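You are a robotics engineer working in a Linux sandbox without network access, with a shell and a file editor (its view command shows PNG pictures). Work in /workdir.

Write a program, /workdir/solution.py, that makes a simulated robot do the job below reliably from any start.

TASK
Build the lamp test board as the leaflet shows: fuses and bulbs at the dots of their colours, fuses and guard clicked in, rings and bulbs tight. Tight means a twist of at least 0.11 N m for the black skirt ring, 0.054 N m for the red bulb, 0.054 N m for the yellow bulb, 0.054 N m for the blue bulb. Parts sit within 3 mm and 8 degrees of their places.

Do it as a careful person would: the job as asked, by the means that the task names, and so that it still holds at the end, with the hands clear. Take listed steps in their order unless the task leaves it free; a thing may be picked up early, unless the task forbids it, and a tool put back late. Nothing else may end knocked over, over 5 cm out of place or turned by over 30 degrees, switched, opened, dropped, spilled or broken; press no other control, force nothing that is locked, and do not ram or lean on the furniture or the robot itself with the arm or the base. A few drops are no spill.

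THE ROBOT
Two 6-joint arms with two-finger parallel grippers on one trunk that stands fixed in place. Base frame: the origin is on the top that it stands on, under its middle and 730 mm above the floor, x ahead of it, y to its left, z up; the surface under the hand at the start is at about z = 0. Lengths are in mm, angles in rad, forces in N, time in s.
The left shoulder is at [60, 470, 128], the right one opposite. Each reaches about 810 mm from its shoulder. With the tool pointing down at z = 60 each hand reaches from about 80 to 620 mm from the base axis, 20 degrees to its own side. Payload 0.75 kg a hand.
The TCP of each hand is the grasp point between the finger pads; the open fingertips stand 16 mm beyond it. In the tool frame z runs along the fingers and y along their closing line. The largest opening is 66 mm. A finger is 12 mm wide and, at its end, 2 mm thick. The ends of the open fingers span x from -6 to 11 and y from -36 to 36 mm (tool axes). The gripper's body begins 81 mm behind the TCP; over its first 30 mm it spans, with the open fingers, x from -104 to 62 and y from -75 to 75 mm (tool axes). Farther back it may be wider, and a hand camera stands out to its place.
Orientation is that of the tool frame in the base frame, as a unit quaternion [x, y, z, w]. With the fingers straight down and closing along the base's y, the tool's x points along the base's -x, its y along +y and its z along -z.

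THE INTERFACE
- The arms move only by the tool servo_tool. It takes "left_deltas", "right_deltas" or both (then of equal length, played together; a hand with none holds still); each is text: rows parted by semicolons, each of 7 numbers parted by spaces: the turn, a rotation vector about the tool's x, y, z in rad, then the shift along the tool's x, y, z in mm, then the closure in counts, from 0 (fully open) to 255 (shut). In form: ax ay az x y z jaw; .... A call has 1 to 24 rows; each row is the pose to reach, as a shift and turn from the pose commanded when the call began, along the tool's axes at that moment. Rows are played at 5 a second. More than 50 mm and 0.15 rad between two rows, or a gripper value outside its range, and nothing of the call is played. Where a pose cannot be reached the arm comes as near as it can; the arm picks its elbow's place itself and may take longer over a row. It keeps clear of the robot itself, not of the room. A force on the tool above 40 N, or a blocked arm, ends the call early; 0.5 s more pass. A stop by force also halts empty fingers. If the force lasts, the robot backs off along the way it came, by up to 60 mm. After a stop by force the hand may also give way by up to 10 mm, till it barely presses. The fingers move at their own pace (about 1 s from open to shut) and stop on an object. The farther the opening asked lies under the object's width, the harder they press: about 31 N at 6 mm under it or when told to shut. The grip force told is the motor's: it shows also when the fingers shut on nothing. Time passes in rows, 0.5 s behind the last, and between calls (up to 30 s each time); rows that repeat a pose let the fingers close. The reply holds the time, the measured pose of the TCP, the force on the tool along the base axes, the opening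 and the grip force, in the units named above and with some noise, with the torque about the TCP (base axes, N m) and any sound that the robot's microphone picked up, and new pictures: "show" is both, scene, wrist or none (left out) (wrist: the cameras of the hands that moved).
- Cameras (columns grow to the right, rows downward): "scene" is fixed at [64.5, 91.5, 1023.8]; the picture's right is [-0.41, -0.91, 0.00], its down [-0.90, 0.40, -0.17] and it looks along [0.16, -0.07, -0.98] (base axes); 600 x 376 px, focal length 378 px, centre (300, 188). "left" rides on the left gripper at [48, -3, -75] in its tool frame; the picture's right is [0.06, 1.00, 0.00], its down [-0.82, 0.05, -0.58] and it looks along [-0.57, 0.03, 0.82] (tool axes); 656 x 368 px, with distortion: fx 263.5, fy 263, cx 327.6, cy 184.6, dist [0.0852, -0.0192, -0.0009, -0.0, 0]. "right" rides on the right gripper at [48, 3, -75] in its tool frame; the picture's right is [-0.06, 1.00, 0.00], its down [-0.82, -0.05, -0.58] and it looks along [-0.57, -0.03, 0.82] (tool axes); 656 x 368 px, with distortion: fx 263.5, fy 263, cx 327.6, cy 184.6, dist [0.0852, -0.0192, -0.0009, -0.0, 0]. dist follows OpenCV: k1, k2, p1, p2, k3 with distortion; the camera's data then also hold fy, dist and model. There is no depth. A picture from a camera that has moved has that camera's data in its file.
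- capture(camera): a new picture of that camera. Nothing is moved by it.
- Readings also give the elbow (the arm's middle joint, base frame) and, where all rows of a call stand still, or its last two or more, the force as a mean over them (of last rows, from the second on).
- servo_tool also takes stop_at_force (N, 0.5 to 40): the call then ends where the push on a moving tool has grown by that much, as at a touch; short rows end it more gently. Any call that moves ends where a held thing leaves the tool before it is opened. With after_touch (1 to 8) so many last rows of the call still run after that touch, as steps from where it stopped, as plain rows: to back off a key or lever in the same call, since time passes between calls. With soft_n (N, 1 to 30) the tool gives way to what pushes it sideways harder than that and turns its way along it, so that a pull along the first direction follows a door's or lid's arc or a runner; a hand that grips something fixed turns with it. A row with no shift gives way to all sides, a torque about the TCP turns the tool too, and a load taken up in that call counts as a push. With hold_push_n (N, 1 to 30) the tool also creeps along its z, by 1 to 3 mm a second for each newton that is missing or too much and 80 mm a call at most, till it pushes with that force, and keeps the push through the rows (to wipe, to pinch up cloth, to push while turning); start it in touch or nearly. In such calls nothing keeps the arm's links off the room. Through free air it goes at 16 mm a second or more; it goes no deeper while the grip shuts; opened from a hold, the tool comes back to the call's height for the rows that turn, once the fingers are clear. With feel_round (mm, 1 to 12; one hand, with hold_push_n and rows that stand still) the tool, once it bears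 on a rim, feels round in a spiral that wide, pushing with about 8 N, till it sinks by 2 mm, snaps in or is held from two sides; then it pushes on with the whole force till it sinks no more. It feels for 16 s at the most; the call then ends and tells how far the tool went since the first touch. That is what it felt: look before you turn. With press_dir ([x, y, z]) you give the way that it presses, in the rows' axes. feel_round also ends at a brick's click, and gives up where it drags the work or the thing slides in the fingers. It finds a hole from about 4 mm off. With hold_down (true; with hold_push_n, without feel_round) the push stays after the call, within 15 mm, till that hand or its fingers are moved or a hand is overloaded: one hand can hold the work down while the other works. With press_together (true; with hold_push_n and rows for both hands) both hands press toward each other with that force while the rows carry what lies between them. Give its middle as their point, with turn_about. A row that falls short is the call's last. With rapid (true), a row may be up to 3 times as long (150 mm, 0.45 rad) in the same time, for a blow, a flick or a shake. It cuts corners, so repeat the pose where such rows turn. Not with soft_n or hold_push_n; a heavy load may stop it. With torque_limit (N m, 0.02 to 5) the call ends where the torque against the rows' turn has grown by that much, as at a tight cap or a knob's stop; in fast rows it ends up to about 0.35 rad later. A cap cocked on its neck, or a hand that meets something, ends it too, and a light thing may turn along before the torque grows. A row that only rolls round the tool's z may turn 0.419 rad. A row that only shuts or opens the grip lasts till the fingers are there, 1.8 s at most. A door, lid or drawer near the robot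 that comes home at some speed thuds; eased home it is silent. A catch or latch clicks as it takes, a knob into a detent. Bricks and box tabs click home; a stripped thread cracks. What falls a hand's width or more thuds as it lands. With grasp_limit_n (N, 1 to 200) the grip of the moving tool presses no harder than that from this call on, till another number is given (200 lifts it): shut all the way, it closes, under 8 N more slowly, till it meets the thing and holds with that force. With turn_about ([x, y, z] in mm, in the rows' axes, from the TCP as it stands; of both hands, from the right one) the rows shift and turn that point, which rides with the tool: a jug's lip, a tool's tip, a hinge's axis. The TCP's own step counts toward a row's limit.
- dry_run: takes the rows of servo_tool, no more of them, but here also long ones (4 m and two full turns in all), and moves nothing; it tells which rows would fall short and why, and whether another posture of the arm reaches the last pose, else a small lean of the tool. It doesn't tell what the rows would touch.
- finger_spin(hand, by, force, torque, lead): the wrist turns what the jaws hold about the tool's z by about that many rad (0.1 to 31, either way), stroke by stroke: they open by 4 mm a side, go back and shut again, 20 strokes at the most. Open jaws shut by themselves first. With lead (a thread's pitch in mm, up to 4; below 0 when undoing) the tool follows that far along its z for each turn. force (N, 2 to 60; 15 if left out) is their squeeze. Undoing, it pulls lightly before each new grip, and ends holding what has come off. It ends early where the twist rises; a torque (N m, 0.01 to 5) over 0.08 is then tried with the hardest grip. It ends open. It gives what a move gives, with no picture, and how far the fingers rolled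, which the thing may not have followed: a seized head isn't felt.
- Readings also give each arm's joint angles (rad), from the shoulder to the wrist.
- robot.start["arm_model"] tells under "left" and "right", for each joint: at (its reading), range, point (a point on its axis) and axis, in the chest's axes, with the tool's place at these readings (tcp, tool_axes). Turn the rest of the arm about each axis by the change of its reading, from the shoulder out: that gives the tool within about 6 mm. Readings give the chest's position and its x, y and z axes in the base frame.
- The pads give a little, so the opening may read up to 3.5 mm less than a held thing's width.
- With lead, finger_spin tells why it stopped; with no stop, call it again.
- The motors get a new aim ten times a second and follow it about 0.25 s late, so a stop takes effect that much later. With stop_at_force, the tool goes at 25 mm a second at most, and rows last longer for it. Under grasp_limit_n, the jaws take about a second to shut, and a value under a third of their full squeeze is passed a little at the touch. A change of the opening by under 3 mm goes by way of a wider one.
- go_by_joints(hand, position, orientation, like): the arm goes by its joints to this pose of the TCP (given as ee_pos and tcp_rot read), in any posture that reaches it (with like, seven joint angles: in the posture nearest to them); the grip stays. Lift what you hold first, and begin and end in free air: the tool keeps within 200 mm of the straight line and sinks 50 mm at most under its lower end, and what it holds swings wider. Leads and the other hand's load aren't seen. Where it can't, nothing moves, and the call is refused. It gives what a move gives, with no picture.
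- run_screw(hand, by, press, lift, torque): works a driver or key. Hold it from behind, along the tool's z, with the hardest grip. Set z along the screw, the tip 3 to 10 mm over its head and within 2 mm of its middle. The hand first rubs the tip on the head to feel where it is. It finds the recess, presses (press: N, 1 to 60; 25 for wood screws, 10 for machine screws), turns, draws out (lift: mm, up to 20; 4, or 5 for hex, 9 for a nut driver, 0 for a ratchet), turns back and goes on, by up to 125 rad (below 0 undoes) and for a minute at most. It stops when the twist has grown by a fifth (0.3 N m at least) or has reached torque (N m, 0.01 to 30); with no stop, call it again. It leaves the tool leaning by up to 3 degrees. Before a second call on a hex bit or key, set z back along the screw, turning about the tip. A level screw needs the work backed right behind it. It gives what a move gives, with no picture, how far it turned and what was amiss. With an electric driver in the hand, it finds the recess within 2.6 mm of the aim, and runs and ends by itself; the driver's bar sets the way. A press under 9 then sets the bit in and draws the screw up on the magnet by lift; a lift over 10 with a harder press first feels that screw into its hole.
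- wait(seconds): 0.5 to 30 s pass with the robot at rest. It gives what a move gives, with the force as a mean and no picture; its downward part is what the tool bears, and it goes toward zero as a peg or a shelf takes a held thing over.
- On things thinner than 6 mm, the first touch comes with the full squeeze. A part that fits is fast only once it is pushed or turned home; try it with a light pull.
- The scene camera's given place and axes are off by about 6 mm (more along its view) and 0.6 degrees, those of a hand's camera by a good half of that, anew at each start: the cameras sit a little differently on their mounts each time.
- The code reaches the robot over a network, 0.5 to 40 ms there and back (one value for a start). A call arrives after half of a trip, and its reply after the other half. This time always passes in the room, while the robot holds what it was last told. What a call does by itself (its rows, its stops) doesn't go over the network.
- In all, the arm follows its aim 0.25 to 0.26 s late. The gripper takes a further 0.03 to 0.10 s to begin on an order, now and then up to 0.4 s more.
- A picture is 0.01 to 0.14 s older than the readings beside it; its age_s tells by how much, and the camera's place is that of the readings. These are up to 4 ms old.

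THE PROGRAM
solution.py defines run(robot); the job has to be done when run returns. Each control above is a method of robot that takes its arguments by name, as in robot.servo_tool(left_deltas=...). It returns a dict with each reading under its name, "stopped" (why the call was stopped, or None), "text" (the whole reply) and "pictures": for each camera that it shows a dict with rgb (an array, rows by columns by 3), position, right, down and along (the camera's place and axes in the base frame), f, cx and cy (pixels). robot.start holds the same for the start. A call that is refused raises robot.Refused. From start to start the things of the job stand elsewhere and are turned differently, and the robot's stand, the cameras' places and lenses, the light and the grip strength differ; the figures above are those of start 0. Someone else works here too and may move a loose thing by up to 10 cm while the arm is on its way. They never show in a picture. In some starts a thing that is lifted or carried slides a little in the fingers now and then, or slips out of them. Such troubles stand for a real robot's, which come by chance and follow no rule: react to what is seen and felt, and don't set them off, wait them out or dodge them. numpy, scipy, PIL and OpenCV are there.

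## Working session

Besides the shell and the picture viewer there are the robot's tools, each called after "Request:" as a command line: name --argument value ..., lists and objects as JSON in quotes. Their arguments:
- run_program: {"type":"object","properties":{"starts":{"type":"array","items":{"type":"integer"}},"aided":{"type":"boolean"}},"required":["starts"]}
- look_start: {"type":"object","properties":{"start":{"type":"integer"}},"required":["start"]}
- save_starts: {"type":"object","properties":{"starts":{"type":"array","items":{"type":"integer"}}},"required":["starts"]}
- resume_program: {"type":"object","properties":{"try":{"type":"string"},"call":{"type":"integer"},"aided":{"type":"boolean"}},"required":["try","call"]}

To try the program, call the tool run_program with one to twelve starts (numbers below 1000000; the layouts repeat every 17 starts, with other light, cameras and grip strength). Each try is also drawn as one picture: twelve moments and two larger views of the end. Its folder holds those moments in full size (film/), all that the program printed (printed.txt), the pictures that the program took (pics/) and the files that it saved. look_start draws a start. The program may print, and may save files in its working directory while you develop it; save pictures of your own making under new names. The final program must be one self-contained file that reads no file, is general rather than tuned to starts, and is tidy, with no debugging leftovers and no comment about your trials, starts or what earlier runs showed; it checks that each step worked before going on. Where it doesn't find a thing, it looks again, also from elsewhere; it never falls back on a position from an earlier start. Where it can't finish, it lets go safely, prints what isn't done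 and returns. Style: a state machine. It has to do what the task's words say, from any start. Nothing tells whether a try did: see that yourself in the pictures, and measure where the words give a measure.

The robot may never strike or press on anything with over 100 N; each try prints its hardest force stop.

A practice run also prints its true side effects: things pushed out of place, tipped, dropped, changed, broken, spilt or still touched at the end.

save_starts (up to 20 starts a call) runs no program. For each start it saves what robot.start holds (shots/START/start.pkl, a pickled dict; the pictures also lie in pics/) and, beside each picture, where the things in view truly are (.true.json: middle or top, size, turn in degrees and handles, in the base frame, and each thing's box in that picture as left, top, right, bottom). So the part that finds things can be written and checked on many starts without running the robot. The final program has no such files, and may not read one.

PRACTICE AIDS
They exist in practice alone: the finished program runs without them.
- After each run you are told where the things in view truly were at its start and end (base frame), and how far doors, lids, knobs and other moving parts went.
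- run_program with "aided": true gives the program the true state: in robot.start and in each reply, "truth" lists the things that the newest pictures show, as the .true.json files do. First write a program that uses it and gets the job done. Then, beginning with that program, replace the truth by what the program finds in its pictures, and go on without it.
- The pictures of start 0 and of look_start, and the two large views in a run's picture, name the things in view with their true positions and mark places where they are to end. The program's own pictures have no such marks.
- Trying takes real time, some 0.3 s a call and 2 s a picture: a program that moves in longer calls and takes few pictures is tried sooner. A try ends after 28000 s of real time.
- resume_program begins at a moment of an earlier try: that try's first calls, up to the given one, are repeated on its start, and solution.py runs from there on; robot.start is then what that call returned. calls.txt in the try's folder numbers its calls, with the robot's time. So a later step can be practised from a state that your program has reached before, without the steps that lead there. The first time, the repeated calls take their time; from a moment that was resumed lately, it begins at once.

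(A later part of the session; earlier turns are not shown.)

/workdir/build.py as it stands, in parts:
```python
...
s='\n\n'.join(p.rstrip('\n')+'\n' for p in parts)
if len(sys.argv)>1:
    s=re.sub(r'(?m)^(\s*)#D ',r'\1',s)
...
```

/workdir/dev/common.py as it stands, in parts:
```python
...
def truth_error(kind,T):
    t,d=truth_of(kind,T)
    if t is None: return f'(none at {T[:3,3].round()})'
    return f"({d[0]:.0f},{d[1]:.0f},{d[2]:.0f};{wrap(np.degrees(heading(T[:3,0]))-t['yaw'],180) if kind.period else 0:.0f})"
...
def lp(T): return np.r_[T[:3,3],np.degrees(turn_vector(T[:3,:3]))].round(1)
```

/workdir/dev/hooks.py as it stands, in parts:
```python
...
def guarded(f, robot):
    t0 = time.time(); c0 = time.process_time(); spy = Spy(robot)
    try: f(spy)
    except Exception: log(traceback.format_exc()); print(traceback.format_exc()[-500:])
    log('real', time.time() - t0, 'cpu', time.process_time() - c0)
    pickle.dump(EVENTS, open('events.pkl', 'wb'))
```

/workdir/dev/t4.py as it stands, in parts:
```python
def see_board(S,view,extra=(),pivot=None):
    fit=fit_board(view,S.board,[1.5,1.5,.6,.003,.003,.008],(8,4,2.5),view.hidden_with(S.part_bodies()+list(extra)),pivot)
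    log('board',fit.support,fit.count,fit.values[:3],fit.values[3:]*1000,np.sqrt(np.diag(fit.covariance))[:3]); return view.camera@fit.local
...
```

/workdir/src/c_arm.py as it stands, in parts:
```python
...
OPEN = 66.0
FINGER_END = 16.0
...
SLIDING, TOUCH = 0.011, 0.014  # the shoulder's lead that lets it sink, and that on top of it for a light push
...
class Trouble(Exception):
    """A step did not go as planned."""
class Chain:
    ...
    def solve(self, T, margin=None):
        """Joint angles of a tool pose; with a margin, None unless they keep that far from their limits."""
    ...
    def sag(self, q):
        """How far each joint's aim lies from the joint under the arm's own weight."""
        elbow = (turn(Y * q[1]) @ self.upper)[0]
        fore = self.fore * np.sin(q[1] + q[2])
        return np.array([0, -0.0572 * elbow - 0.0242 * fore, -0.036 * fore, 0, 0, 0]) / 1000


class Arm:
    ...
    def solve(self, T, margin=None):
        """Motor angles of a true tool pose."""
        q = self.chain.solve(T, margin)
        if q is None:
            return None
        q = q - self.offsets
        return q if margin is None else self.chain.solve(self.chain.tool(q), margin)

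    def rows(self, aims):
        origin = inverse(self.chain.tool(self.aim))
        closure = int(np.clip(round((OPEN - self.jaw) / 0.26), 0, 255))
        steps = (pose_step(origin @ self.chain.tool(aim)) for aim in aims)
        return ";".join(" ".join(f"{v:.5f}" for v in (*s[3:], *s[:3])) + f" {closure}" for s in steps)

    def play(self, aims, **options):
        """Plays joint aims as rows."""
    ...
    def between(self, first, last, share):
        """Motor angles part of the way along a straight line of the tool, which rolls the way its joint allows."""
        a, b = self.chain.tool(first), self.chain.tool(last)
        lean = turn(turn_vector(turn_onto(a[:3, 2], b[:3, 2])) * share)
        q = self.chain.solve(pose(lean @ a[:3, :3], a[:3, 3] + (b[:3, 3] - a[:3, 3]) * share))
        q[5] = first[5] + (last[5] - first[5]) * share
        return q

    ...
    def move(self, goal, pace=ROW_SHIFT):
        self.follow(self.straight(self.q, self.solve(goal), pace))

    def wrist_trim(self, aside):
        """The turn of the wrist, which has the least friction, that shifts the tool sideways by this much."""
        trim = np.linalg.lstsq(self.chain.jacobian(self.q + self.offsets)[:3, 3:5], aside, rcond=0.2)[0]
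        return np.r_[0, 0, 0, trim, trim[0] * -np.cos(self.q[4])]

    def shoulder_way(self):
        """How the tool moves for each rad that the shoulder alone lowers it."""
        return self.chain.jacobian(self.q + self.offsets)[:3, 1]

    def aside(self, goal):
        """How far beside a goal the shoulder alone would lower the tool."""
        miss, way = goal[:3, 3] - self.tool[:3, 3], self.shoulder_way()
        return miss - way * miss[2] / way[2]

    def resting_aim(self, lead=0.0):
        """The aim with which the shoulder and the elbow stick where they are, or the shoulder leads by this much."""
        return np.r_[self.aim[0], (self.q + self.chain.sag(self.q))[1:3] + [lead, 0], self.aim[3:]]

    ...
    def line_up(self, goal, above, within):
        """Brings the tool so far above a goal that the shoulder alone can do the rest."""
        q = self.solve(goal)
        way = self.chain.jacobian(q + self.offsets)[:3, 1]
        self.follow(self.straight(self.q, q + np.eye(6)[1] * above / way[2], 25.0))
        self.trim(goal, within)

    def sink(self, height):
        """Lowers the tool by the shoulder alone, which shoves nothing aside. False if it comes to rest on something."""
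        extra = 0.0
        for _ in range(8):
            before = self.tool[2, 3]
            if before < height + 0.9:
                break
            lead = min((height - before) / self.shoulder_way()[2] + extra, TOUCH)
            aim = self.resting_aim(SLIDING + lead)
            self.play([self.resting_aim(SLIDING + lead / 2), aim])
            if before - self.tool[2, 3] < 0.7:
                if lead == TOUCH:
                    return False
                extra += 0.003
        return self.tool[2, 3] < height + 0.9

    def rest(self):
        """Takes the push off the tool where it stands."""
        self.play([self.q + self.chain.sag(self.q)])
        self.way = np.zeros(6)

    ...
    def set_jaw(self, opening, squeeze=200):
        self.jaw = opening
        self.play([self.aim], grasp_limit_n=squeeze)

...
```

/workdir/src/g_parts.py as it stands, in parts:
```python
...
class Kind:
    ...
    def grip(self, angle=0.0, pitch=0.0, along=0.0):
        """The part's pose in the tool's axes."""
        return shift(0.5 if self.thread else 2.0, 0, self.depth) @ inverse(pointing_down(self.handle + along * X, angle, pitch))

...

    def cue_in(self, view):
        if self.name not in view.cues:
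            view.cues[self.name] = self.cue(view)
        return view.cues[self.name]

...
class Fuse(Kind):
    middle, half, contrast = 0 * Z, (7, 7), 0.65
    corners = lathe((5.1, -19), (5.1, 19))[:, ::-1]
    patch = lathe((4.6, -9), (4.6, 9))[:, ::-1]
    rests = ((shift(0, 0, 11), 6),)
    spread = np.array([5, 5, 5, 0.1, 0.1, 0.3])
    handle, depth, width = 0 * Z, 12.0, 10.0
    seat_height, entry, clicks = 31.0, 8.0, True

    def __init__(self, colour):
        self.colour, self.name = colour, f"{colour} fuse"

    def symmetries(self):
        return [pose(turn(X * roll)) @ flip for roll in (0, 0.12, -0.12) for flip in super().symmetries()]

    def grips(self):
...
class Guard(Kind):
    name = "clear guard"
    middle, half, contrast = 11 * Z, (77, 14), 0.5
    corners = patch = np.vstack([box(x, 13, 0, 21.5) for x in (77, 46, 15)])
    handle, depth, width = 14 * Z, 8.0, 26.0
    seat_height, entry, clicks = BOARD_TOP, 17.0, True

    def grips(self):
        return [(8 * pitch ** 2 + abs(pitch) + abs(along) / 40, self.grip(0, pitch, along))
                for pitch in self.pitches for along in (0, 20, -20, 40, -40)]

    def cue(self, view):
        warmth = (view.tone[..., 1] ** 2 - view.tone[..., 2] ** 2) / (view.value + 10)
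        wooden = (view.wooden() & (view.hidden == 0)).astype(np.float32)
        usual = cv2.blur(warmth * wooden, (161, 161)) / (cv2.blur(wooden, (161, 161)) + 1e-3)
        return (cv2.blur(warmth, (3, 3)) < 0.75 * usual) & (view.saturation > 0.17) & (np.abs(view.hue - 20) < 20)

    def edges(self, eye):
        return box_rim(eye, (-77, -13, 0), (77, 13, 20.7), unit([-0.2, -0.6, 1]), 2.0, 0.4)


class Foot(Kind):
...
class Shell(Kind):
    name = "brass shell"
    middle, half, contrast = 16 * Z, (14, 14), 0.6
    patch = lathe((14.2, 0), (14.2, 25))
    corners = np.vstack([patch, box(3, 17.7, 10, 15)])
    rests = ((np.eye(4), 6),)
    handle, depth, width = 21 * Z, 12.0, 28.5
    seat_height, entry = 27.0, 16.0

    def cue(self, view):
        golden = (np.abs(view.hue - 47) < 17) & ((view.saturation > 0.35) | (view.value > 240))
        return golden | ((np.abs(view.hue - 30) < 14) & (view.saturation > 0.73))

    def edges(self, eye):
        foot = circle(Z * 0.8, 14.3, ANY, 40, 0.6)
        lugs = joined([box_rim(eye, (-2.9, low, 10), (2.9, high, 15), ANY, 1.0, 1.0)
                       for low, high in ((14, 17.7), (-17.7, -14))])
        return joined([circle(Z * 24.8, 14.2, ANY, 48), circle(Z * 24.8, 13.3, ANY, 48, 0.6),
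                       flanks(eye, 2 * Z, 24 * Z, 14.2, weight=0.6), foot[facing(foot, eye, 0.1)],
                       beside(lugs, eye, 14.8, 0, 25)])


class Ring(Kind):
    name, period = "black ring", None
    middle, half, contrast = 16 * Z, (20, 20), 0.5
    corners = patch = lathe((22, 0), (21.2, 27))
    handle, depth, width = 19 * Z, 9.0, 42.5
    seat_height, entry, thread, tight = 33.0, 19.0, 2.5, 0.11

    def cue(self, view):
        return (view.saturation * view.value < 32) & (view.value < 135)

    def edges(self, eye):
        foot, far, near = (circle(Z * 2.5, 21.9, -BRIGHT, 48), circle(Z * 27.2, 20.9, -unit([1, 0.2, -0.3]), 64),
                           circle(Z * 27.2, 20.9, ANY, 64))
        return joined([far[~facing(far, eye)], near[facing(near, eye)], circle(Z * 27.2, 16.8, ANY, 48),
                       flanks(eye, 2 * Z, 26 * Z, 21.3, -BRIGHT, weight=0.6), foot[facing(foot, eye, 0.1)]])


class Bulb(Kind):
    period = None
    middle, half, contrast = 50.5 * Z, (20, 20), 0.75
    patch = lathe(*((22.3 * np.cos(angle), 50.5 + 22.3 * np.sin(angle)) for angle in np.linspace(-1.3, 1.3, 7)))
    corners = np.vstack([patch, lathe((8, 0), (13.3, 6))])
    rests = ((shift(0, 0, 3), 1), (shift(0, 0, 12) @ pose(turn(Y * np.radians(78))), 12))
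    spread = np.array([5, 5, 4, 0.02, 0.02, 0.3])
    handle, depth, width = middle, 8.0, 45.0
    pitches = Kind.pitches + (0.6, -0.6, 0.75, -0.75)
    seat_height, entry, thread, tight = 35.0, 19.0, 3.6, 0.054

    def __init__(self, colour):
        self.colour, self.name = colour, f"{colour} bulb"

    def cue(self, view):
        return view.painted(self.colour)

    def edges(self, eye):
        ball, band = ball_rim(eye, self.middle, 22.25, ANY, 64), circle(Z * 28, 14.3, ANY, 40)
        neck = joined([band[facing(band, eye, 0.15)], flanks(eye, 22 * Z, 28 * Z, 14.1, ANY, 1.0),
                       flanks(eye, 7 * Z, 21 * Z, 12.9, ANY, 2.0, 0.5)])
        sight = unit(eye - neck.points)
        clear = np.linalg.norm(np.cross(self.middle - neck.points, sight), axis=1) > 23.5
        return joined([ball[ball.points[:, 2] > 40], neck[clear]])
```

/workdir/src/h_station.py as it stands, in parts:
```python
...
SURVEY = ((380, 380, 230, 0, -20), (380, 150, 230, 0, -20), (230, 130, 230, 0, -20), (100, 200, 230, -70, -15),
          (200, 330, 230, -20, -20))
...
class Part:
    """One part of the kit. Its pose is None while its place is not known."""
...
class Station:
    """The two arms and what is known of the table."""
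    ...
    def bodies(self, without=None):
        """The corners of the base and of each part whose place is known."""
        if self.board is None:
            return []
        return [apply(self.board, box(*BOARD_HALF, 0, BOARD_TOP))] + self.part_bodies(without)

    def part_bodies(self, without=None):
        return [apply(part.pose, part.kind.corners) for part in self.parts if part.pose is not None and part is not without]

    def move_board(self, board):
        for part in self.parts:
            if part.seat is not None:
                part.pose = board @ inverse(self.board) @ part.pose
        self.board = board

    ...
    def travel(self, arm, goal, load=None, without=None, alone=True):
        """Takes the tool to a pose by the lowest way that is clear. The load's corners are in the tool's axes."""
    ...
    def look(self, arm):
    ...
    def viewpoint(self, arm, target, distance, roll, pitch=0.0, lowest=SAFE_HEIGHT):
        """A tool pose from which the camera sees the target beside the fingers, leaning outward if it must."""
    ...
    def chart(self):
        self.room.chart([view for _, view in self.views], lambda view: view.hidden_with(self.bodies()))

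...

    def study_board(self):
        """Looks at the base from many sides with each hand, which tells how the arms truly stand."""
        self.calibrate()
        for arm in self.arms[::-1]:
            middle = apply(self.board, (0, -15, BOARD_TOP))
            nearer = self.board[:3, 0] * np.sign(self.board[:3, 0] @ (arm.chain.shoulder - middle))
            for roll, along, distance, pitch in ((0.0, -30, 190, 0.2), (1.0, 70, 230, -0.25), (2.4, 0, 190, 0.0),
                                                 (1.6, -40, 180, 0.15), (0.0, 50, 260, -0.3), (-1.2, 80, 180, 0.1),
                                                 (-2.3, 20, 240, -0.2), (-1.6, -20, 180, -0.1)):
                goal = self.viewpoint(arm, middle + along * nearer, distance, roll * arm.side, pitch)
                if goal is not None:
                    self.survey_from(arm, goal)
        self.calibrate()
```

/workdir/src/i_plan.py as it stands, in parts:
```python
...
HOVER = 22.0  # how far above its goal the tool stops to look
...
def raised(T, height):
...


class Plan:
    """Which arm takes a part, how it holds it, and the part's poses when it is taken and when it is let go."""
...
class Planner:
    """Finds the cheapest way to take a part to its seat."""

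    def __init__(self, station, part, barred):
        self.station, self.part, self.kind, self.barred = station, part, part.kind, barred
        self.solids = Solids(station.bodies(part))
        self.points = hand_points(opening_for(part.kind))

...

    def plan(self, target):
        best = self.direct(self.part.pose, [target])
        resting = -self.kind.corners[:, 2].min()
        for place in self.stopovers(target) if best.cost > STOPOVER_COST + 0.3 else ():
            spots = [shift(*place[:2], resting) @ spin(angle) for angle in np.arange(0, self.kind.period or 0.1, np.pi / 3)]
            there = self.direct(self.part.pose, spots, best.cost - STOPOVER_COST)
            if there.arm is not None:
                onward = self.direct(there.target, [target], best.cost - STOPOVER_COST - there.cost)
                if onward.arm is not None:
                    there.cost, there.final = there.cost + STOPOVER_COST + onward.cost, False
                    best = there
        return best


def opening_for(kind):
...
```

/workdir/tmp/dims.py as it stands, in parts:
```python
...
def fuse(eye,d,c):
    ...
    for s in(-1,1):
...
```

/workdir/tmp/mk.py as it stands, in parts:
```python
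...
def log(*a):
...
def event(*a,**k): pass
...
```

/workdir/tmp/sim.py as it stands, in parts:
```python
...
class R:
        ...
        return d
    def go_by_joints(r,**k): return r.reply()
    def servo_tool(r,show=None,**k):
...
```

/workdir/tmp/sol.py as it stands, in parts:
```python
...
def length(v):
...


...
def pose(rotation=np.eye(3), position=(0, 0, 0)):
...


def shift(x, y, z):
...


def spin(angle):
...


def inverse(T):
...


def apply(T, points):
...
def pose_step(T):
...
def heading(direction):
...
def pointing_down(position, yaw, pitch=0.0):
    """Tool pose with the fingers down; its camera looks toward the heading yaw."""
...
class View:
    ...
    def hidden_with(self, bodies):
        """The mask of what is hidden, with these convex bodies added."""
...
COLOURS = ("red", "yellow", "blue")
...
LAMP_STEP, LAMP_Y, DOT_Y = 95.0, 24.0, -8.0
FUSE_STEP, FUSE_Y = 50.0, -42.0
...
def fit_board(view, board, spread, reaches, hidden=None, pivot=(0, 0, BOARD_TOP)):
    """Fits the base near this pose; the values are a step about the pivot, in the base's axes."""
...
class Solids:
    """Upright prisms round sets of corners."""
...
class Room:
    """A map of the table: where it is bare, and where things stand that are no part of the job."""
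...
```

View /workdir/tmp/a.png

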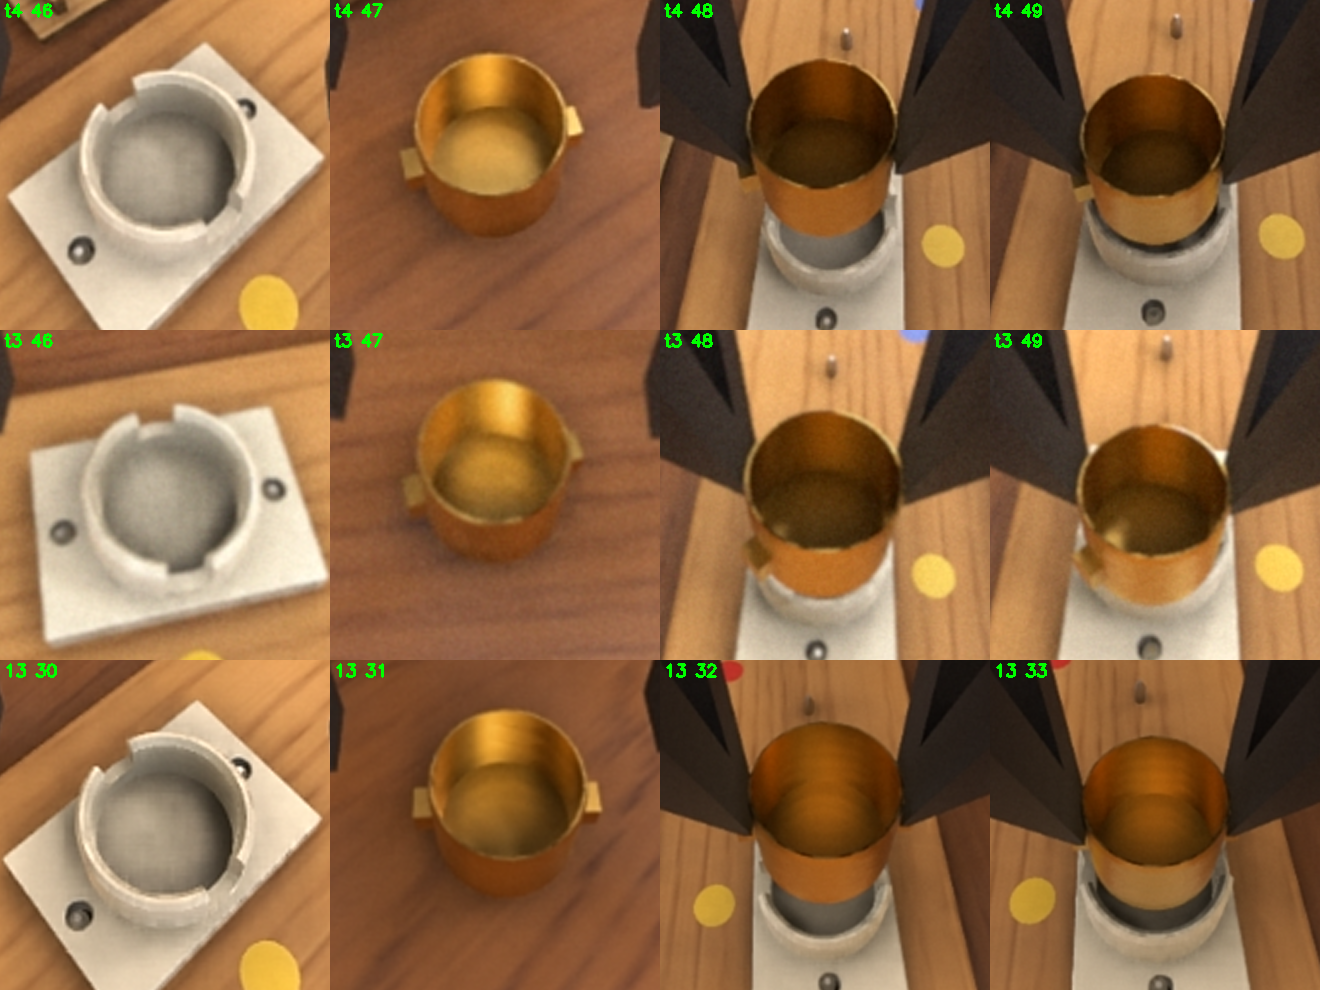

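```bash
cd /workdir && python3 - <<'EOF'
s=open('src/c_arm.py').read()
i=s.index('    def sink(self, height)'); j=s.index('    def rest(self)')
s=s[:i]+'''    def sink(self, gate, depth=0.0):
        """Lowers the tool through a pose and so far beyond it, or till it rests on something with a light push.

        Only the shoulder is driven, as that shoves nothing aside; the wrist makes up for its arc afterwards.
        """
        extra, made_up = 0.0, 0.0
        for _ in range(10):
            before, way = self.tool[2, 3], self.shoulder_way()
            beyond = gate[2, 3] - before
            if beyond > depth - 0.9:
                return
            lead = min((beyond - depth) / way[2] + extra, TOUCH)
            trim = self.wrist_trim(way * [1, 1, 0] / way[2] * max(beyond - made_up, 0))
            made_up = max(beyond, made_up)
            self.play([self.resting_aim(SLIDING + share * lead) + trim for share in (0.5, 1)])
            if before - self.tool[2, 3] < 0.7:
                if lead == TOUCH:
                    return
                extra += 0.004

'''+s[j:]
s=s.replace('''    def wrist_trim(''','''    def can_take(self, postures):
        """Asks the robot whether the arm would get through these postures without meeting itself."""
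        way = [self.aim]
        for q in postures:
            way += [self.between(way[-1], q, share) for share in (0.25, 0.5, 0.75, 1.0)]
        reply = self.robot.dry_run(**{f"{self.name}_deltas": self.rows(way[1:])})
        #D log('dry', {k: v for k, v in reply.items() if k != 'pictures'})
        return "robot's body" not in reply["text"]

    def wrist_trim(''')
open('src/c_arm.py','w').write(s)

s=open('src/g_parts.py').read()
s=s.replace("31.0, 8.0, True","31.0, 5.0, True").replace("BOARD_TOP, 17.0, True","18.5, 15.0, True")
s=s.replace("33.0, 19.0, 2.5","33.0, 10.0, 2.5").replace("35.0, 19.0, 3.6","35.0, 11.0, 3.6")
s=s.replace('''    seat_height, entry = 27.0, 16.0
''','''    seat_height, entry = 27.0, 16.0

    def grips(self):
        """Best between the lugs, with one of them in sight."""
        return [(cost + 2 * (abs(grip[1, 1]) - 0.55) ** 2 + (abs(grip[1, 1]) > 0.8), grip) for cost, grip in super().grips()]

    def refit(self, view, guess, hidden):
        first = super().refit(view, guess, hidden)
        return max((self.fit(view, first.pose @ spin(angle), None, (4, 2.5), hidden) for angle in np.arange(-1.5, 1.6, 0.15)),
                   key=lambda fit: fit.score)
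''')
s=s.replace('''    def cue_in(self, view):''','''    def refit(self, view, guess, hidden):
        """Fits the part from near by, where it was seen from afar."""
        return max((self.fit(view, guess, None, reaches, hidden) for reaches in ((8, 4, 2.5), (20, 8, 4, 2.5))),
                   key=lambda fit: fit.score)

    def cue_in(self, view):''')
open('src/g_parts.py','w').write(s)

s=open('src/h_station.py').read()
s=s.replace('''    def study_board(self):''','''    def see_board(self, view, near, held=()):
        """The base's pose as a picture shows it round the point near, or None if it is not where it was."""
        hidden = view.hidden_with(self.part_bodies() + list(held))
        for spread, reaches in (([1.5, 1.5, 0.6, 0.003, 0.003, 0.01], (8, 4, 2.5)), ([6, 6, 0.6, 0.003, 0.003, 0.08], (24, 10, 4, 2.5))):
            fit = fit_board(view, self.board, spread, reaches, hidden, near)
            #D log('  board', fit.support, fit.count, fit.values[:3], fit.values[3:] * 1000, np.sqrt(np.diag(fit.covariance))[:3])
            if fit.support > 0.75 and fit.count >= 30:
                seen = view.camera @ fit.local
                self.move_board(shift(*seen[:2, 3], 0) @ spin(heading(seen[:3, 0])))
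                return seen
        return None

    def study_board(self):''')
open('src/h_station.py','w').write(s)

s=open('src/i_plan.py').read()
s=s.replace('''    def __init__(self, station, part, barred):
        self.station, self.part, self.kind, self.barred = station, part, part.kind, barred
        self.solids = Solids(station.bodies(part))
''','''    def __init__(self, station, part, target, barred):
        self.station, self.part, self.kind, self.target, self.barred = station, part, part.kind, target, barred
        board, *others = station.bodies(part)
        self.solids = Solids([board] + [body for body in others if length((body.mean(0) - target[:3, 3])[:2]) > 8])
''')
s=s.replace('''    def plan(self, target):
''','''    def plan(self):
        target = self.target
''')
open('src/i_plan.py','w').write(s)
EOF
cat > src/j_job.py <<'EOF'
from i_plan import *

# ---------------------------------------------------------------- the job

NUDGES = ((0, 0), (0, 0), (0, 0), (1, 0), (-1, 0), (0, 1), (0, -1))  # mm, for the tries at putting a part in


class Seat:
    """The place of one part on the base."""

    def __init__(self, kind, x, y, name):
        self.kind, self.name = kind, name
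        self.pose = shift(x, y, kind.seat_height)
        self.done, self.tries = False, 0


def leaflet():
    """The steps of the leaflet in their order, each as a list of seats."""
    fuses, bulbs = [Fuse(colour) for colour in COLOURS], [Bulb(colour) for colour in COLOURS]
    steps = [[Seat(fuse, (i - 1) * FUSE_STEP, FUSE_Y, fuse.name) for i, fuse in enumerate(fuses)],
             [Seat(Guard(), 0, FUSE_Y, "guard")]]
    for kinds in ([Foot()] * 3, [Shell()] * 3, [Ring()] * 3, bulbs):
        steps.append([Seat(kind, (i - 1) * LAMP_STEP, LAMP_Y, f"{kind.name} at the {COLOURS[i]} dot") for i, kind in enumerate(kinds)])
    return steps


class Job:
    """The state machine. Each state is a method that returns the next one."""

    def __init__(self, robot):
        self.steps = leaflet()
        self.seats = [seat for step in self.steps for seat in step]
        self.station = Station(robot, [Part(seat.kind) for seat in self.seats])
        self.barred = []
        self.seat = self.part = self.plan = self.arm = self.grip = self.goal = None
        self.lost_at = None

    def run(self, state=None):
        state = state or self.survey
        while state is not None:
            #D on_state(self, state)
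            try:
                state = state()
            except (Trouble, self.station.robot.Refused) as trouble:
                #D log('TROUBLE', trouble)
                state = self.recover

    @property
    def kind(self):
        return self.seat.kind

    def survey(self):
        self.station.survey(SURVEY)
        self.station.study_board()
        #D event('calibrated', offsets=[a.offsets for a in self.station.arms], mounts=[a.mount for a in self.station.arms], board=self.station.board)
        return self.take_stock

    def take_stock(self):
        station = self.station
        for seat in sorted(self.seats[::-1], key=lambda seat: isinstance(seat.kind, Guard)):
            station.take_stock(seat.kind, [view for _, view in station.views])
        station.chart()
        return self.choose

    def choose(self):
        station = self.station
        seats = next((step for step in ([seat for seat in step if not seat.done] for step in self.steps) if step), None)
        if seats is None:
            return self.finish
        parts = [part for part in station.parts if part.seat is None and any(part.kind is seat.kind for seat in seats)]
        plans = {(seat, part): Planner(station, part, station.board @ seat.pose, self.barred).plan()
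                 if part.kind is seat.kind and part.pose is not None else Plan() for seat in seats for part in parts}
        pairing = min((list(zip(seats, order)) for order in itertools.permutations(parts)),
                      key=lambda pairs: sum(min(plans[pair].cost, 50) for pair in pairs))
        self.seat, self.part = min(pairing, key=lambda pair: plans[pair].cost)
        self.plan = plans[self.seat, self.part]
        self.seat.tries += 1
        if self.seat.tries > 6:
            return self.finish
        if self.plan.arm is None:
            return self.search
        self.arm = self.plan.arm
        #D log('PLAN', self.seat.name, self.plan.cost, self.arm.name, self.plan.final, lp(self.plan.source), lp(self.plan.target), lp(self.plan.grip))
        return self.approach

    def search(self):
        station, views = self.station, []
        goals = [(arm, pointing_down((x, y * arm.side, z), np.radians(yaw * arm.side), np.radians(pitch)))
                 for arm in station.arms for x, y, z, yaw, pitch in SURVEY]
        if self.lost_at is not None:
            goals.insert(0, (self.arm, station.viewpoint(self.arm, self.lost_at, 280, 0.0)))
        for arm, goal in goals:
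            if goal is not None:
                station.travel(arm, goal)
                station.take_stock(self.kind, [station.look(arm)])
                if self.part.pose is not None:
                    break
        return self.choose

    def approach(self):
        station, arm, kind, plan = self.station, self.arm, self.kind, self.plan
        tool = plan.source @ inverse(plan.grip)
        rise = apply(plan.source, kind.corners)[:, 2].max() - tool[2, 3] + FINGER_END + HOVER
        arm.jaw = opening_for(kind)
        station.travel(arm, raised(tool, rise))
        other = plan.target @ inverse(plan.grip)
        arm.can_take([arm.solve(T) for T in (tool, raised(tool, rise), raised(other, rise), other)])
        view = station.look(arm)
        fit = kind.refit(view, plan.source, view.hidden)
        #D log('  seen', fit.score, fit.share, lp(inverse(plan.source) @ fit.pose), truth_error(kind, fit.pose))
        if fit.score < 0.6:
            self.lost_at, self.part.pose = self.part.middle, None
            return self.search
        self.part.pose = fit.pose
        step = pose_step(inverse(plan.source) @ fit.pose)
        if length(step[:3]) > 10 or length(step[3:]) > 0.3:
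            return self.choose
        return self.grasp

    def holds(self):
        return abs(self.arm.width - self.kind.width + 1) < 3

    def grasp(self):
        arm = self.arm
        tool = self.part.pose @ inverse(self.plan.grip)
        arm.line_up(tool, 3.0, 1.0)
        arm.sink(tool)
        arm.rest()
        self.grip = inverse(arm.tool) @ self.part.pose
        #D state(arm, 'grasp', tool)
        arm.set_jaw(0)
        #D state(arm, 'closed', tool)
        if not self.holds():
            raise Trouble(f"the fingers missed the {self.kind.name}")
        self.part.pose, self.attempt = None, 0
        bottom = apply(arm.tool @ self.grip, self.kind.corners)[:, 2].min()
        arm.move(raised(arm.tool, max(42 - bottom, 25)), 20.0)
        self.goal = self.plan.target
        return self.carry

    def carry(self):
        self.station.travel(self.arm, raised(self.goal @ inverse(self.grip), self.kind.entry + HOVER), apply(self.grip, self.kind.corners))
        return self.aim

    def see_held(self, view):
        arm = self.arm
        fit = self.kind.fit(view, arm.tool @ self.grip, np.array([2, 1, 2, 0.02, 0.06, 0.06]), (12, 4, 2.5), axes=arm.tool[:3, :3])
        #D log('  held', fit.score, fit.support, fit.count, fit.values[:3], np.degrees(fit.values[3:]), 'handle', apply(inverse(arm.tool) @ fit.pose, self.kind.handle))
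        if fit.support > 0.6:
            self.grip = inverse(arm.tool) @ fit.pose

    def aim(self):
        station, arm = self.station, self.arm
        view = station.look(arm)
        self.see_held(view)
        if self.plan.final:
            on_board = inverse(station.board) @ self.plan.target
            board = station.see_board(view, self.seat.pose[:3, 3], [apply(arm.tool @ self.grip, self.kind.corners)])
            if board is None:
                raise Trouble("the base is not where it was")
            self.goal, self.plan.target = board @ on_board, station.board @ on_board
        return self.insert

    def insert(self):
        arm, kind = self.arm, self.kind
        tool = shift(*NUDGES[self.attempt], 0) @ self.goal @ inverse(self.grip)
        entry = kind.entry if self.plan.final else 0.0
        arm.line_up(raised(tool, entry), 5.0, 0.6)
        #D state(arm, 'lined', tool, arm.aside(raised(tool, entry)))
        arm.sink(raised(tool, entry), entry + 3)
        #D state(arm, 'sunk', tool)
        miss = arm.tool[:3, 3] - tool[:3, 3]
        if not self.plan.final:
            return self.release
        if kind.clicks and miss[2] < 8 and abs(miss @ self.goal[:3, 0]) < 0.9:
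            return self.press
        if not kind.clicks and miss[2] < 3:
            return self.release
        self.attempt += 1
        arm.rest()
        arm.move(raised(tool, entry + HOVER), 20.0)
        if self.attempt == len(NUDGES):
            raise Trouble(f"the {kind.name} does not go in")
        return self.aim

    def press(self):
        arm, snaps = self.arm, self.arm.snaps
        #D view = self.station.look(arm); self.see_held(view); log(truth_on_board(self.seat))
        for force in (12, 18, 24, 30):
            heard = arm.snaps > snaps
            arm.press(force)
            #D state(arm, f'press {force}', self.goal @ inverse(self.grip))
            if heard:
                break
        return self.release

    def release(self):
        arm = self.arm
        arm.rest()
        self.part.pose, self.grip = arm.tool @ self.grip, None
        arm.set_jaw(self.kind.width + 10)
        top = apply(self.part.pose, self.kind.corners)[:, 2].max()
        arm.move(raised(arm.tool, top + FINGER_END + HOVER - arm.tool[2, 3]), 20.0)
        return self.check if self.plan.final else self.choose

    def check(self):
        station, kind, part = self.station, self.kind, self.part
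        self.arm.jaw = OPEN
        view = station.look(self.arm)
        board = station.see_board(view, self.seat.pose[:3, 3])
        board = station.board if board is None else board
        fit = kind.fit(view, board @ self.seat.pose, np.array([1, 1, 4, 0.03, 0.03, 0.1]), (14, 4, 2.5))
        #D log('RESULT', self.seat.name, fit.score, lp(inverse(board @ self.seat.pose) @ fit.pose), truth_on_board(self.seat))
        part.pose, part.seat = station.board @ self.seat.pose, self.seat
        self.goal = board @ self.seat.pose
        if kind.thread:
            return self.screw
        self.seat.done = True
        return self.choose

    def screw(self):
        self.seat.done = True
        return self.finish

    def recover(self):
        return self.finish

    def finish(self):
        for seat in self.seats:
            if not seat.done:
                pass
        return None


def run(robot):
    Job(robot).run()
EOF
cat >> dev/common.py <<'EOF'
def truth_on_board(seat=None):
    T=SPY.truth or []; b=[t for t in T if 'base' in t['name']]
    if b: truth_on_board.b=b[0]
    if not hasattr(truth_on_board,'b'): return ''
    b=truth_on_board.b; B=inverse(shift(*b['centre'][:2],0)@spin(np.radians(b['yaw']))); s=f"  base {b['centre'][0]:.0f},{b['centre'][1]:.0f} {b['yaw']:.0f}"
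    for t in T:
        p=apply(B,t['centre'])
        if t is not b and abs(p[0])<160 and abs(p[1])<75 and (seat is None or length(p[:2]-seat.pose[:2,3])<24): s+=f" | {t['name'].split()[-1]} {p[0]:.0f},{p[1]:.0f} z{t['foot_top_z'][0]:.0f}-{t['foot_top_z'][1]:.0f} y{t['yaw']-b['yaw']:.0f} t{t['tilt']}"
    return s
def state(a,tag,goal,*more): log(' ',tag,a.tool[:3,3]-goal[:3,3],'w',a.width,a.grip,'F',a.force,'tw',a.twist,'lead',((a.aim-a.q-a.chain.sag(a.q))*1000).round(),*more)
def on_state(job,state):
    n=state.__name__; log('--',n)
    if n in ('choose','screw','press','recover','search','tamp','inspect'):
        S=job.station; keep=S.views,S.finger_fits,S.robot; S.views,S.finger_fits,S.robot=[],{},None; places=S.room.places; S.room.places=None
        for a in S.arms: a.robot=None
        import zlib; open(f'state_{SPY.n}_{n}.pkz','wb').write(zlib.compress(dumps(job)))
        S.views,S.finger_fits,S.robot=keep; S.room.places=places
        for a in S.arms: a.robot=S.robot
import io
def dumps(o):
    class P(pickle.Pickler):
        def persistent_id(s,x): return x.__name__ if isinstance(x,type) and globals().get(x.__name__) is x and x.__module__==Job.__module__ else None
    f=io.BytesIO(); P(f).dump(o); return f.getvalue()
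def loads(b):
    class U(pickle.Unpickler):
        def persistent_load(s,n): return globals()[n]
    return U(io.BytesIO(b)).load()
def resumed(robot):
    import zlib,base64; job=loads(zlib.decompress(base64.b64decode(SAVED))); S=job.station; S.robot=robot; S.room.places=Room().places; SPY.n=SAVED_N
    for a in S.arms: a.robot=robot
    event('start',start=None,truth=robot.truth); return job
def main(robot):
    if 'SAVED' in globals(): job=resumed(robot); return job.run(getattr(job,SAVED_STATE))
    event('start',start={k:v for k,v in robot.start.items() if k!='pictures'},truth=robot.truth)
    job=Job(robot); prepare(job); job.run()
def prepare(job): pass
def run(robot): guarded(main,robot)
EOF
python3 - <<'EOF'
s=open('build.py').read()
s=s.replace("if len(sys.argv)>1:","saved=[a for a in sys.argv[1:] if a.endswith('.pkz')]; sys.argv=[a for a in sys.argv if a not in saved]\nif len(sys.argv)>1:")
s=s.replace("else:\n","    for f in saved:\n        import base64; n,name=re.search(r'state_(\\d+)_(\\w+)',f).groups(); s+=f'\\nSAVED_N={n}; SAVED_STATE={name!r}\\nSAVED={base64.b64encode(open(f,\"rb\").read())!r}\\n'\nelse:\n")
open('build.py','w').write(s)
EOF
cat > dev/t6.py <<'EOF'
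def prepare(job):
    for step in job.steps[2:]:
        step[0].done=step[2].done=True
EOF
sed -i 's/    def go_by_joints(r,\*\*k): return r.reply()/&\n    def dry_run(r,**k): return dict(text="")/' tmp/sim.py; cat tmp/mk.py
python3 build.py common t6 && python3 tmp/sim.py 1500
```

```text
# builds tmp/sol.py (dev lines on) for offline use
import glob,re
parts=[re.sub(r'^from [a-z]_\w+ import \*\n+','',open(f).read()) for f in sorted(glob.glob('/workdir/src/[a-z]_*.py'))]
s='\n\n'.join(p.rstrip('\n')+'\n' for p in parts)
s=re.sub(r'(?m)^(\s*)#D ',r'\1',s)
s+='''
QUIET=[False]
def log(*a):
    if not QUIET[0]: print(*[f'{x:.2f}' if isinstance(x,(float,np.floating)) else x for x in a])
def event(*a,**k): pass
def truth_error(*a,**k): return ''
'''
open('/workdir/tmp/sol.py','w').write(s)
1796 lines
9 p148 0s] stock red fuse
[171 p150 0s] stock red fuse
[173 p152 0s] stock red fuse
[175 p154 0s] stock red fuse
[177 p156 0s] stock red fuse
[179 p158 0s] stock red fuse
[182 p160 0s] stock red fuse
[184 p162 0s] stock red fuse
[186 p164 0s] stock red fuse
[188 p166 0s] stock red fuse
[190 p168 0s] stock red fuse
[190 p168 0s] -- choose
[190 p168 0s] -- search
[193 p170 0s] stock red fuse
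[195 p172 0s] stock red fuse
[197 p174 0s] stock red fuse
[199 p176 0s] stock red fuse
[201 p178 0s] stock red fuse
[203 p180 0s] stock red fuse
[206 p182 0s] stock red fuse
[208 p184 0s] stock red fuse
[210 p186 0s] stock red fuse
[212 p188 0s] stock red fuse
[214 p190 0s] stock red fuse
[214 p190 0s] -- choose
[214 p190 0s] -- search
[217 p192 0s] stock red fuse
[219 p194 0s] stock red fuse
[221 p196 0s] stock red fuse
[223 p198 0s] stock red fuse
[225 p200 0s] stock red fuse
[227 p202 0s] stock red fuse
[230 p204 0s] stock red fuse
[232 p206 0s] stock red fuse
[234 p208 0s] stock red fuse
[236 p210 0s] stock red fuse
[238 p212 0s] stock red fuse
[238 p212 0s] -- choose
[238 p212 0s] -- search
[241 p214 0s] stock red fuse
[243 p216 0s] stock red fuse
[245 p218 0s] stock red fuse
[247 p220 0s] stock red fuse
[249 p222 0s] stock red fuse
[251 p224 0s] stock red fuse
[254 p226 0s] stock red fuse
[256 p228 0s] stock red fuse
[258 p230 0s] stock red fuse
[260 p232 0s] stock red fuse
[262 p234 0s] stock red fuse
[262 p234 0s] -- choose
[262 p234 0s] -- finish
[262 p234 0s] real 45.52 cpu 45.70
```

Request:
run_program --starts '[3,4,13]' --aided true

```text
start 3: the program ran to its end; ended at 369 s after 240 calls; force stops 0; side effects: none; picture: runs/013_start3/film.png
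truly, at the start (base frame, mm): wooden lamp base middle [292.0, 89.0, 17.0], turned -93.0 degrees; brass lamp shell middle [161.0, 16.0, 13.0], turned 13.0 degrees; cream holder foot middle [157.0, 222.0, 12.0], turned 171.0 degrees; brass lamp shell middle [163.0, -73.0, 13.0], turned -178.0 degrees; cream holder foot middle [428.0, 374.0, 12.0], turned -62.0 degrees; brass lamp shell middle [350.0, -196.0, 13.0], turned 49.0 degrees; black skirt ring middle [265.0, -132.0, 14.0], turned 14.0 degrees; red bulb middle [461.0, 194.0, 41.0], turned -80.0 degrees; red fuse middle [424.0, -63.0, 14.0], turned -82.0 degrees; black skirt ring middle [345.0, -131.0, 14.0], turned -89.0 degrees; yellow bulb middle [472.0, 135.0, 41.0], turned -80.0 degrees; yellow fuse middle [410.0, 36.0, 14.0], turned -82.0 degrees; black skirt ring middle [416.0, -140.0, 14.0], turned -83.0 degrees; blue bulb middle [451.0, 253.0, 41.0], turned -80.0 degrees; blue fuse middle [417.0, -13.0, 14.0], turned -82.0 degrees; clear fuse guard middle [486.0, -43.0, 11.0], turned -90.0 degrees
truly, at the end (base frame, mm): wooden lamp base middle [292.0, 88.0, 17.0], turned -93.0 degrees; cream holder foot middle [317.0, 87.0, 31.0], turned 87.0 degrees; brass lamp shell middle [161.0, 16.0, 13.0], turned 13.0 degrees; cream holder foot middle [157.0, 222.0, 12.0], turned 171.0 degrees; brass lamp shell middle [317.0, 87.0, 40.0], turned -92.0 degrees; cream holder foot middle [428.0, 374.0, 12.0], turned -62.0 degrees; brass lamp shell middle [350.0, -196.0, 13.0], turned 49.0 degrees; black skirt ring middle [317.0, 87.0, 47.0], turned 26.0 degrees; red bulb middle [461.0, 194.0, 41.0], turned -80.0 degrees; red fuse middle [253.0, 141.0, 32.0], turned -93.0 degrees; black skirt ring middle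 [345.0, -131.0, 14.0], turned -89.0 degrees; yellow bulb middle [472.0, 135.0, 41.0], turned -80.0 degrees; yellow fuse middle [250.0, 89.0, 31.0], turned -93.0 degrees; black skirt ring middle [444.0, -218.0, 14.0], turned -83.0 degrees; blue bulb middle [451.0, 253.0, 41.0], turned -80.0 degrees; blue fuse middle [247.0, 40.0, 31.0], turned -93.0 degrees

start 4: the program ran to its end; ended at 501 s after 360 calls; force stops 0; side effects: none; picture: runs/013_start4/film.png
truly, at the start (base frame, mm): wooden lamp base middle [305.0, 70.0, 17.0], turned -90.0 degrees; brass lamp shell middle [134.0, 5.0, 13.0], turned -162.0 degrees; cream holder foot middle [500.0, 115.0, 12.0], turned -88.0 degrees; brass lamp shell middle [188.0, -173.0, 13.0], turned 120.0 degrees; cream holder foot middle [353.0, 267.0, 12.0], turned -76.0 degrees; brass lamp shell middle [189.0, -24.0, 13.0], turned 165.0 degrees; black skirt ring middle [63.0, -92.0, 14.0], turned -94.0 degrees; red bulb middle [436.0, 167.0, 41.0], turned -92.0 degrees; red fuse middle [402.0, -59.0, 14.0], turned -92.0 degrees; black skirt ring middle [330.0, -156.0, 14.0], turned 6.0 degrees; yellow bulb middle [434.0, 107.0, 41.0], turned -92.0 degrees; yellow fuse middle [404.0, 41.0, 14.0], turned -92.0 degrees; black skirt ring middle [413.0, -172.0, 14.0], turned -100.0 degrees; blue bulb middle [438.0, 227.0, 41.0], turned -92.0 degrees; blue fuse middle [403.0, -9.0, 14.0], turned -92.0 degrees; clear fuse guard middle [490.0, -66.0, 11.0], turned -80.0 degrees
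truly, at the end (base frame, mm): wooden lamp base middle [307.0, 70.0, 17.0], turned -90.0 degrees; cream holder foot middle [331.0, 70.0, 31.0], turned -90.0 degrees; brass lamp shell middle [331.0, 70.0, 40.0], turned -88.0 degrees; cream holder foot middle [500.0, 115.0, 12.0], turned -88.0 degrees; brass lamp shell middle [188.0, -173.0, 13.0], turned 120.0 degrees; brass lamp shell middle [189.0, -24.0, 13.0], turned 165.0 degrees; black skirt ring middle [331.0, 69.0, 49.0], turned -96.0 degrees; red bulb middle [436.0, 167.0, 41.0], turned -92.0 degrees; red fuse middle [265.0, 120.0, 31.0], turned 90.0 degrees; black skirt ring middle [330.0, -156.0, 14.0], turned 6.0 degrees; yellow bulb middle [434.0, 107.0, 41.0], turned -92.0 degrees; yellow fuse middle [265.0, 68.0, 33.0], turned -90.0 degrees; black skirt ring middle [413.0, -172.0, 14.0], turned -100.0 degrees; blue bulb middle [438.0, 227.0, 41.0], turned -92.0 degrees; blue fuse middle [264.0, 21.0, 31.0], turned -90.0 degrees; clear fuse guard middle [265.0, 70.0, 32.0], turned -90.0 degrees

start 13: the program ran to its end; ended at 368 s after 262 calls; force stops 0; side effects: tb red fuse is still touched; picture: runs/013_start13/film.png
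truly, at the start (base frame, mm): wooden lamp base middle [157.0, 62.0, 17.0], turned -96.0 degrees; cream holder foot middle [-2.0, 247.0, 12.0], turned 55.0 degrees; brass lamp shell middle [371.0, -202.0, 13.0], turned -44.0 degrees; cream holder foot middle [346.0, 334.0, 12.0], turned 82.0 degrees; brass lamp shell middle [133.0, -265.0, 13.0], turned -138.0 degrees; cream holder foot middle [204.0, 322.0, 12.0], turned -140.0 degrees; brass lamp shell middle [282.0, -191.0, 13.0], turned 140.0 degrees; black skirt ring middle [65.0, -211.0, 14.0], turned 95.0 degrees; red bulb middle [295.0, 145.0, 41.0], turned -91.0 degrees; red fuse middle [271.0, -113.0, 14.0], turned -88.0 degrees; black skirt ring middle [137.0, -197.0, 14.0], turned 75.0 degrees; yellow bulb middle [294.0, 85.0, 41.0], turned -91.0 degrees; yellow fuse middle [289.0, 15.0, 5.0], turned -101.0 degrees; black skirt ring middle [202.0, -245.0, 14.0], turned -88.0 degrees; blue bulb middle [300.0, 249.0, 37.0], turned 81.0 degrees; blue fuse middle [270.0, -63.0, 14.0], turned -88.0 degrees
truly, at the end (base frame, mm): wooden lamp base middle [157.0, 62.0, 17.0], turned -96.0 degrees; cream holder foot middle [-2.0, 247.0, 12.0], turned 55.0 degrees; brass lamp shell middle [371.0, -202.0, 13.0], turned -44.0 degrees; cream holder foot middle [346.0, 334.0, 12.0], turned 82.0 degrees; brass lamp shell middle [133.0, -265.0, 13.0], turned -138.0 degrees; cream holder foot middle [204.0, 322.0, 12.0], turned -140.0 degrees; brass lamp shell middle [282.0, -191.0, 13.0], turned 140.0 degrees; black skirt ring middle [65.0, -211.0, 14.0], turned 95.0 degrees; red bulb middle [295.0, 145.0, 41.0], turned -91.0 degrees; red fuse middle [121.0, 116.0, 54.0], turned -96.0 degrees; black skirt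 ring middle [137.0, -197.0, 14.0], turned 75.0 degrees; yellow bulb middle [294.0, 85.0, 41.0], turned -91.0 degrees; yellow fuse middle [116.0, 67.0, 31.0], turned -96.0 degrees; black skirt ring middle [202.0, -245.0, 14.0], turned -88.0 degrees; blue bulb middle [300.0, 249.0, 37.0], turned 81.0 degrees; blue fuse middle [111.0, 17.0, 31.0], turned -96.0 degrees
```

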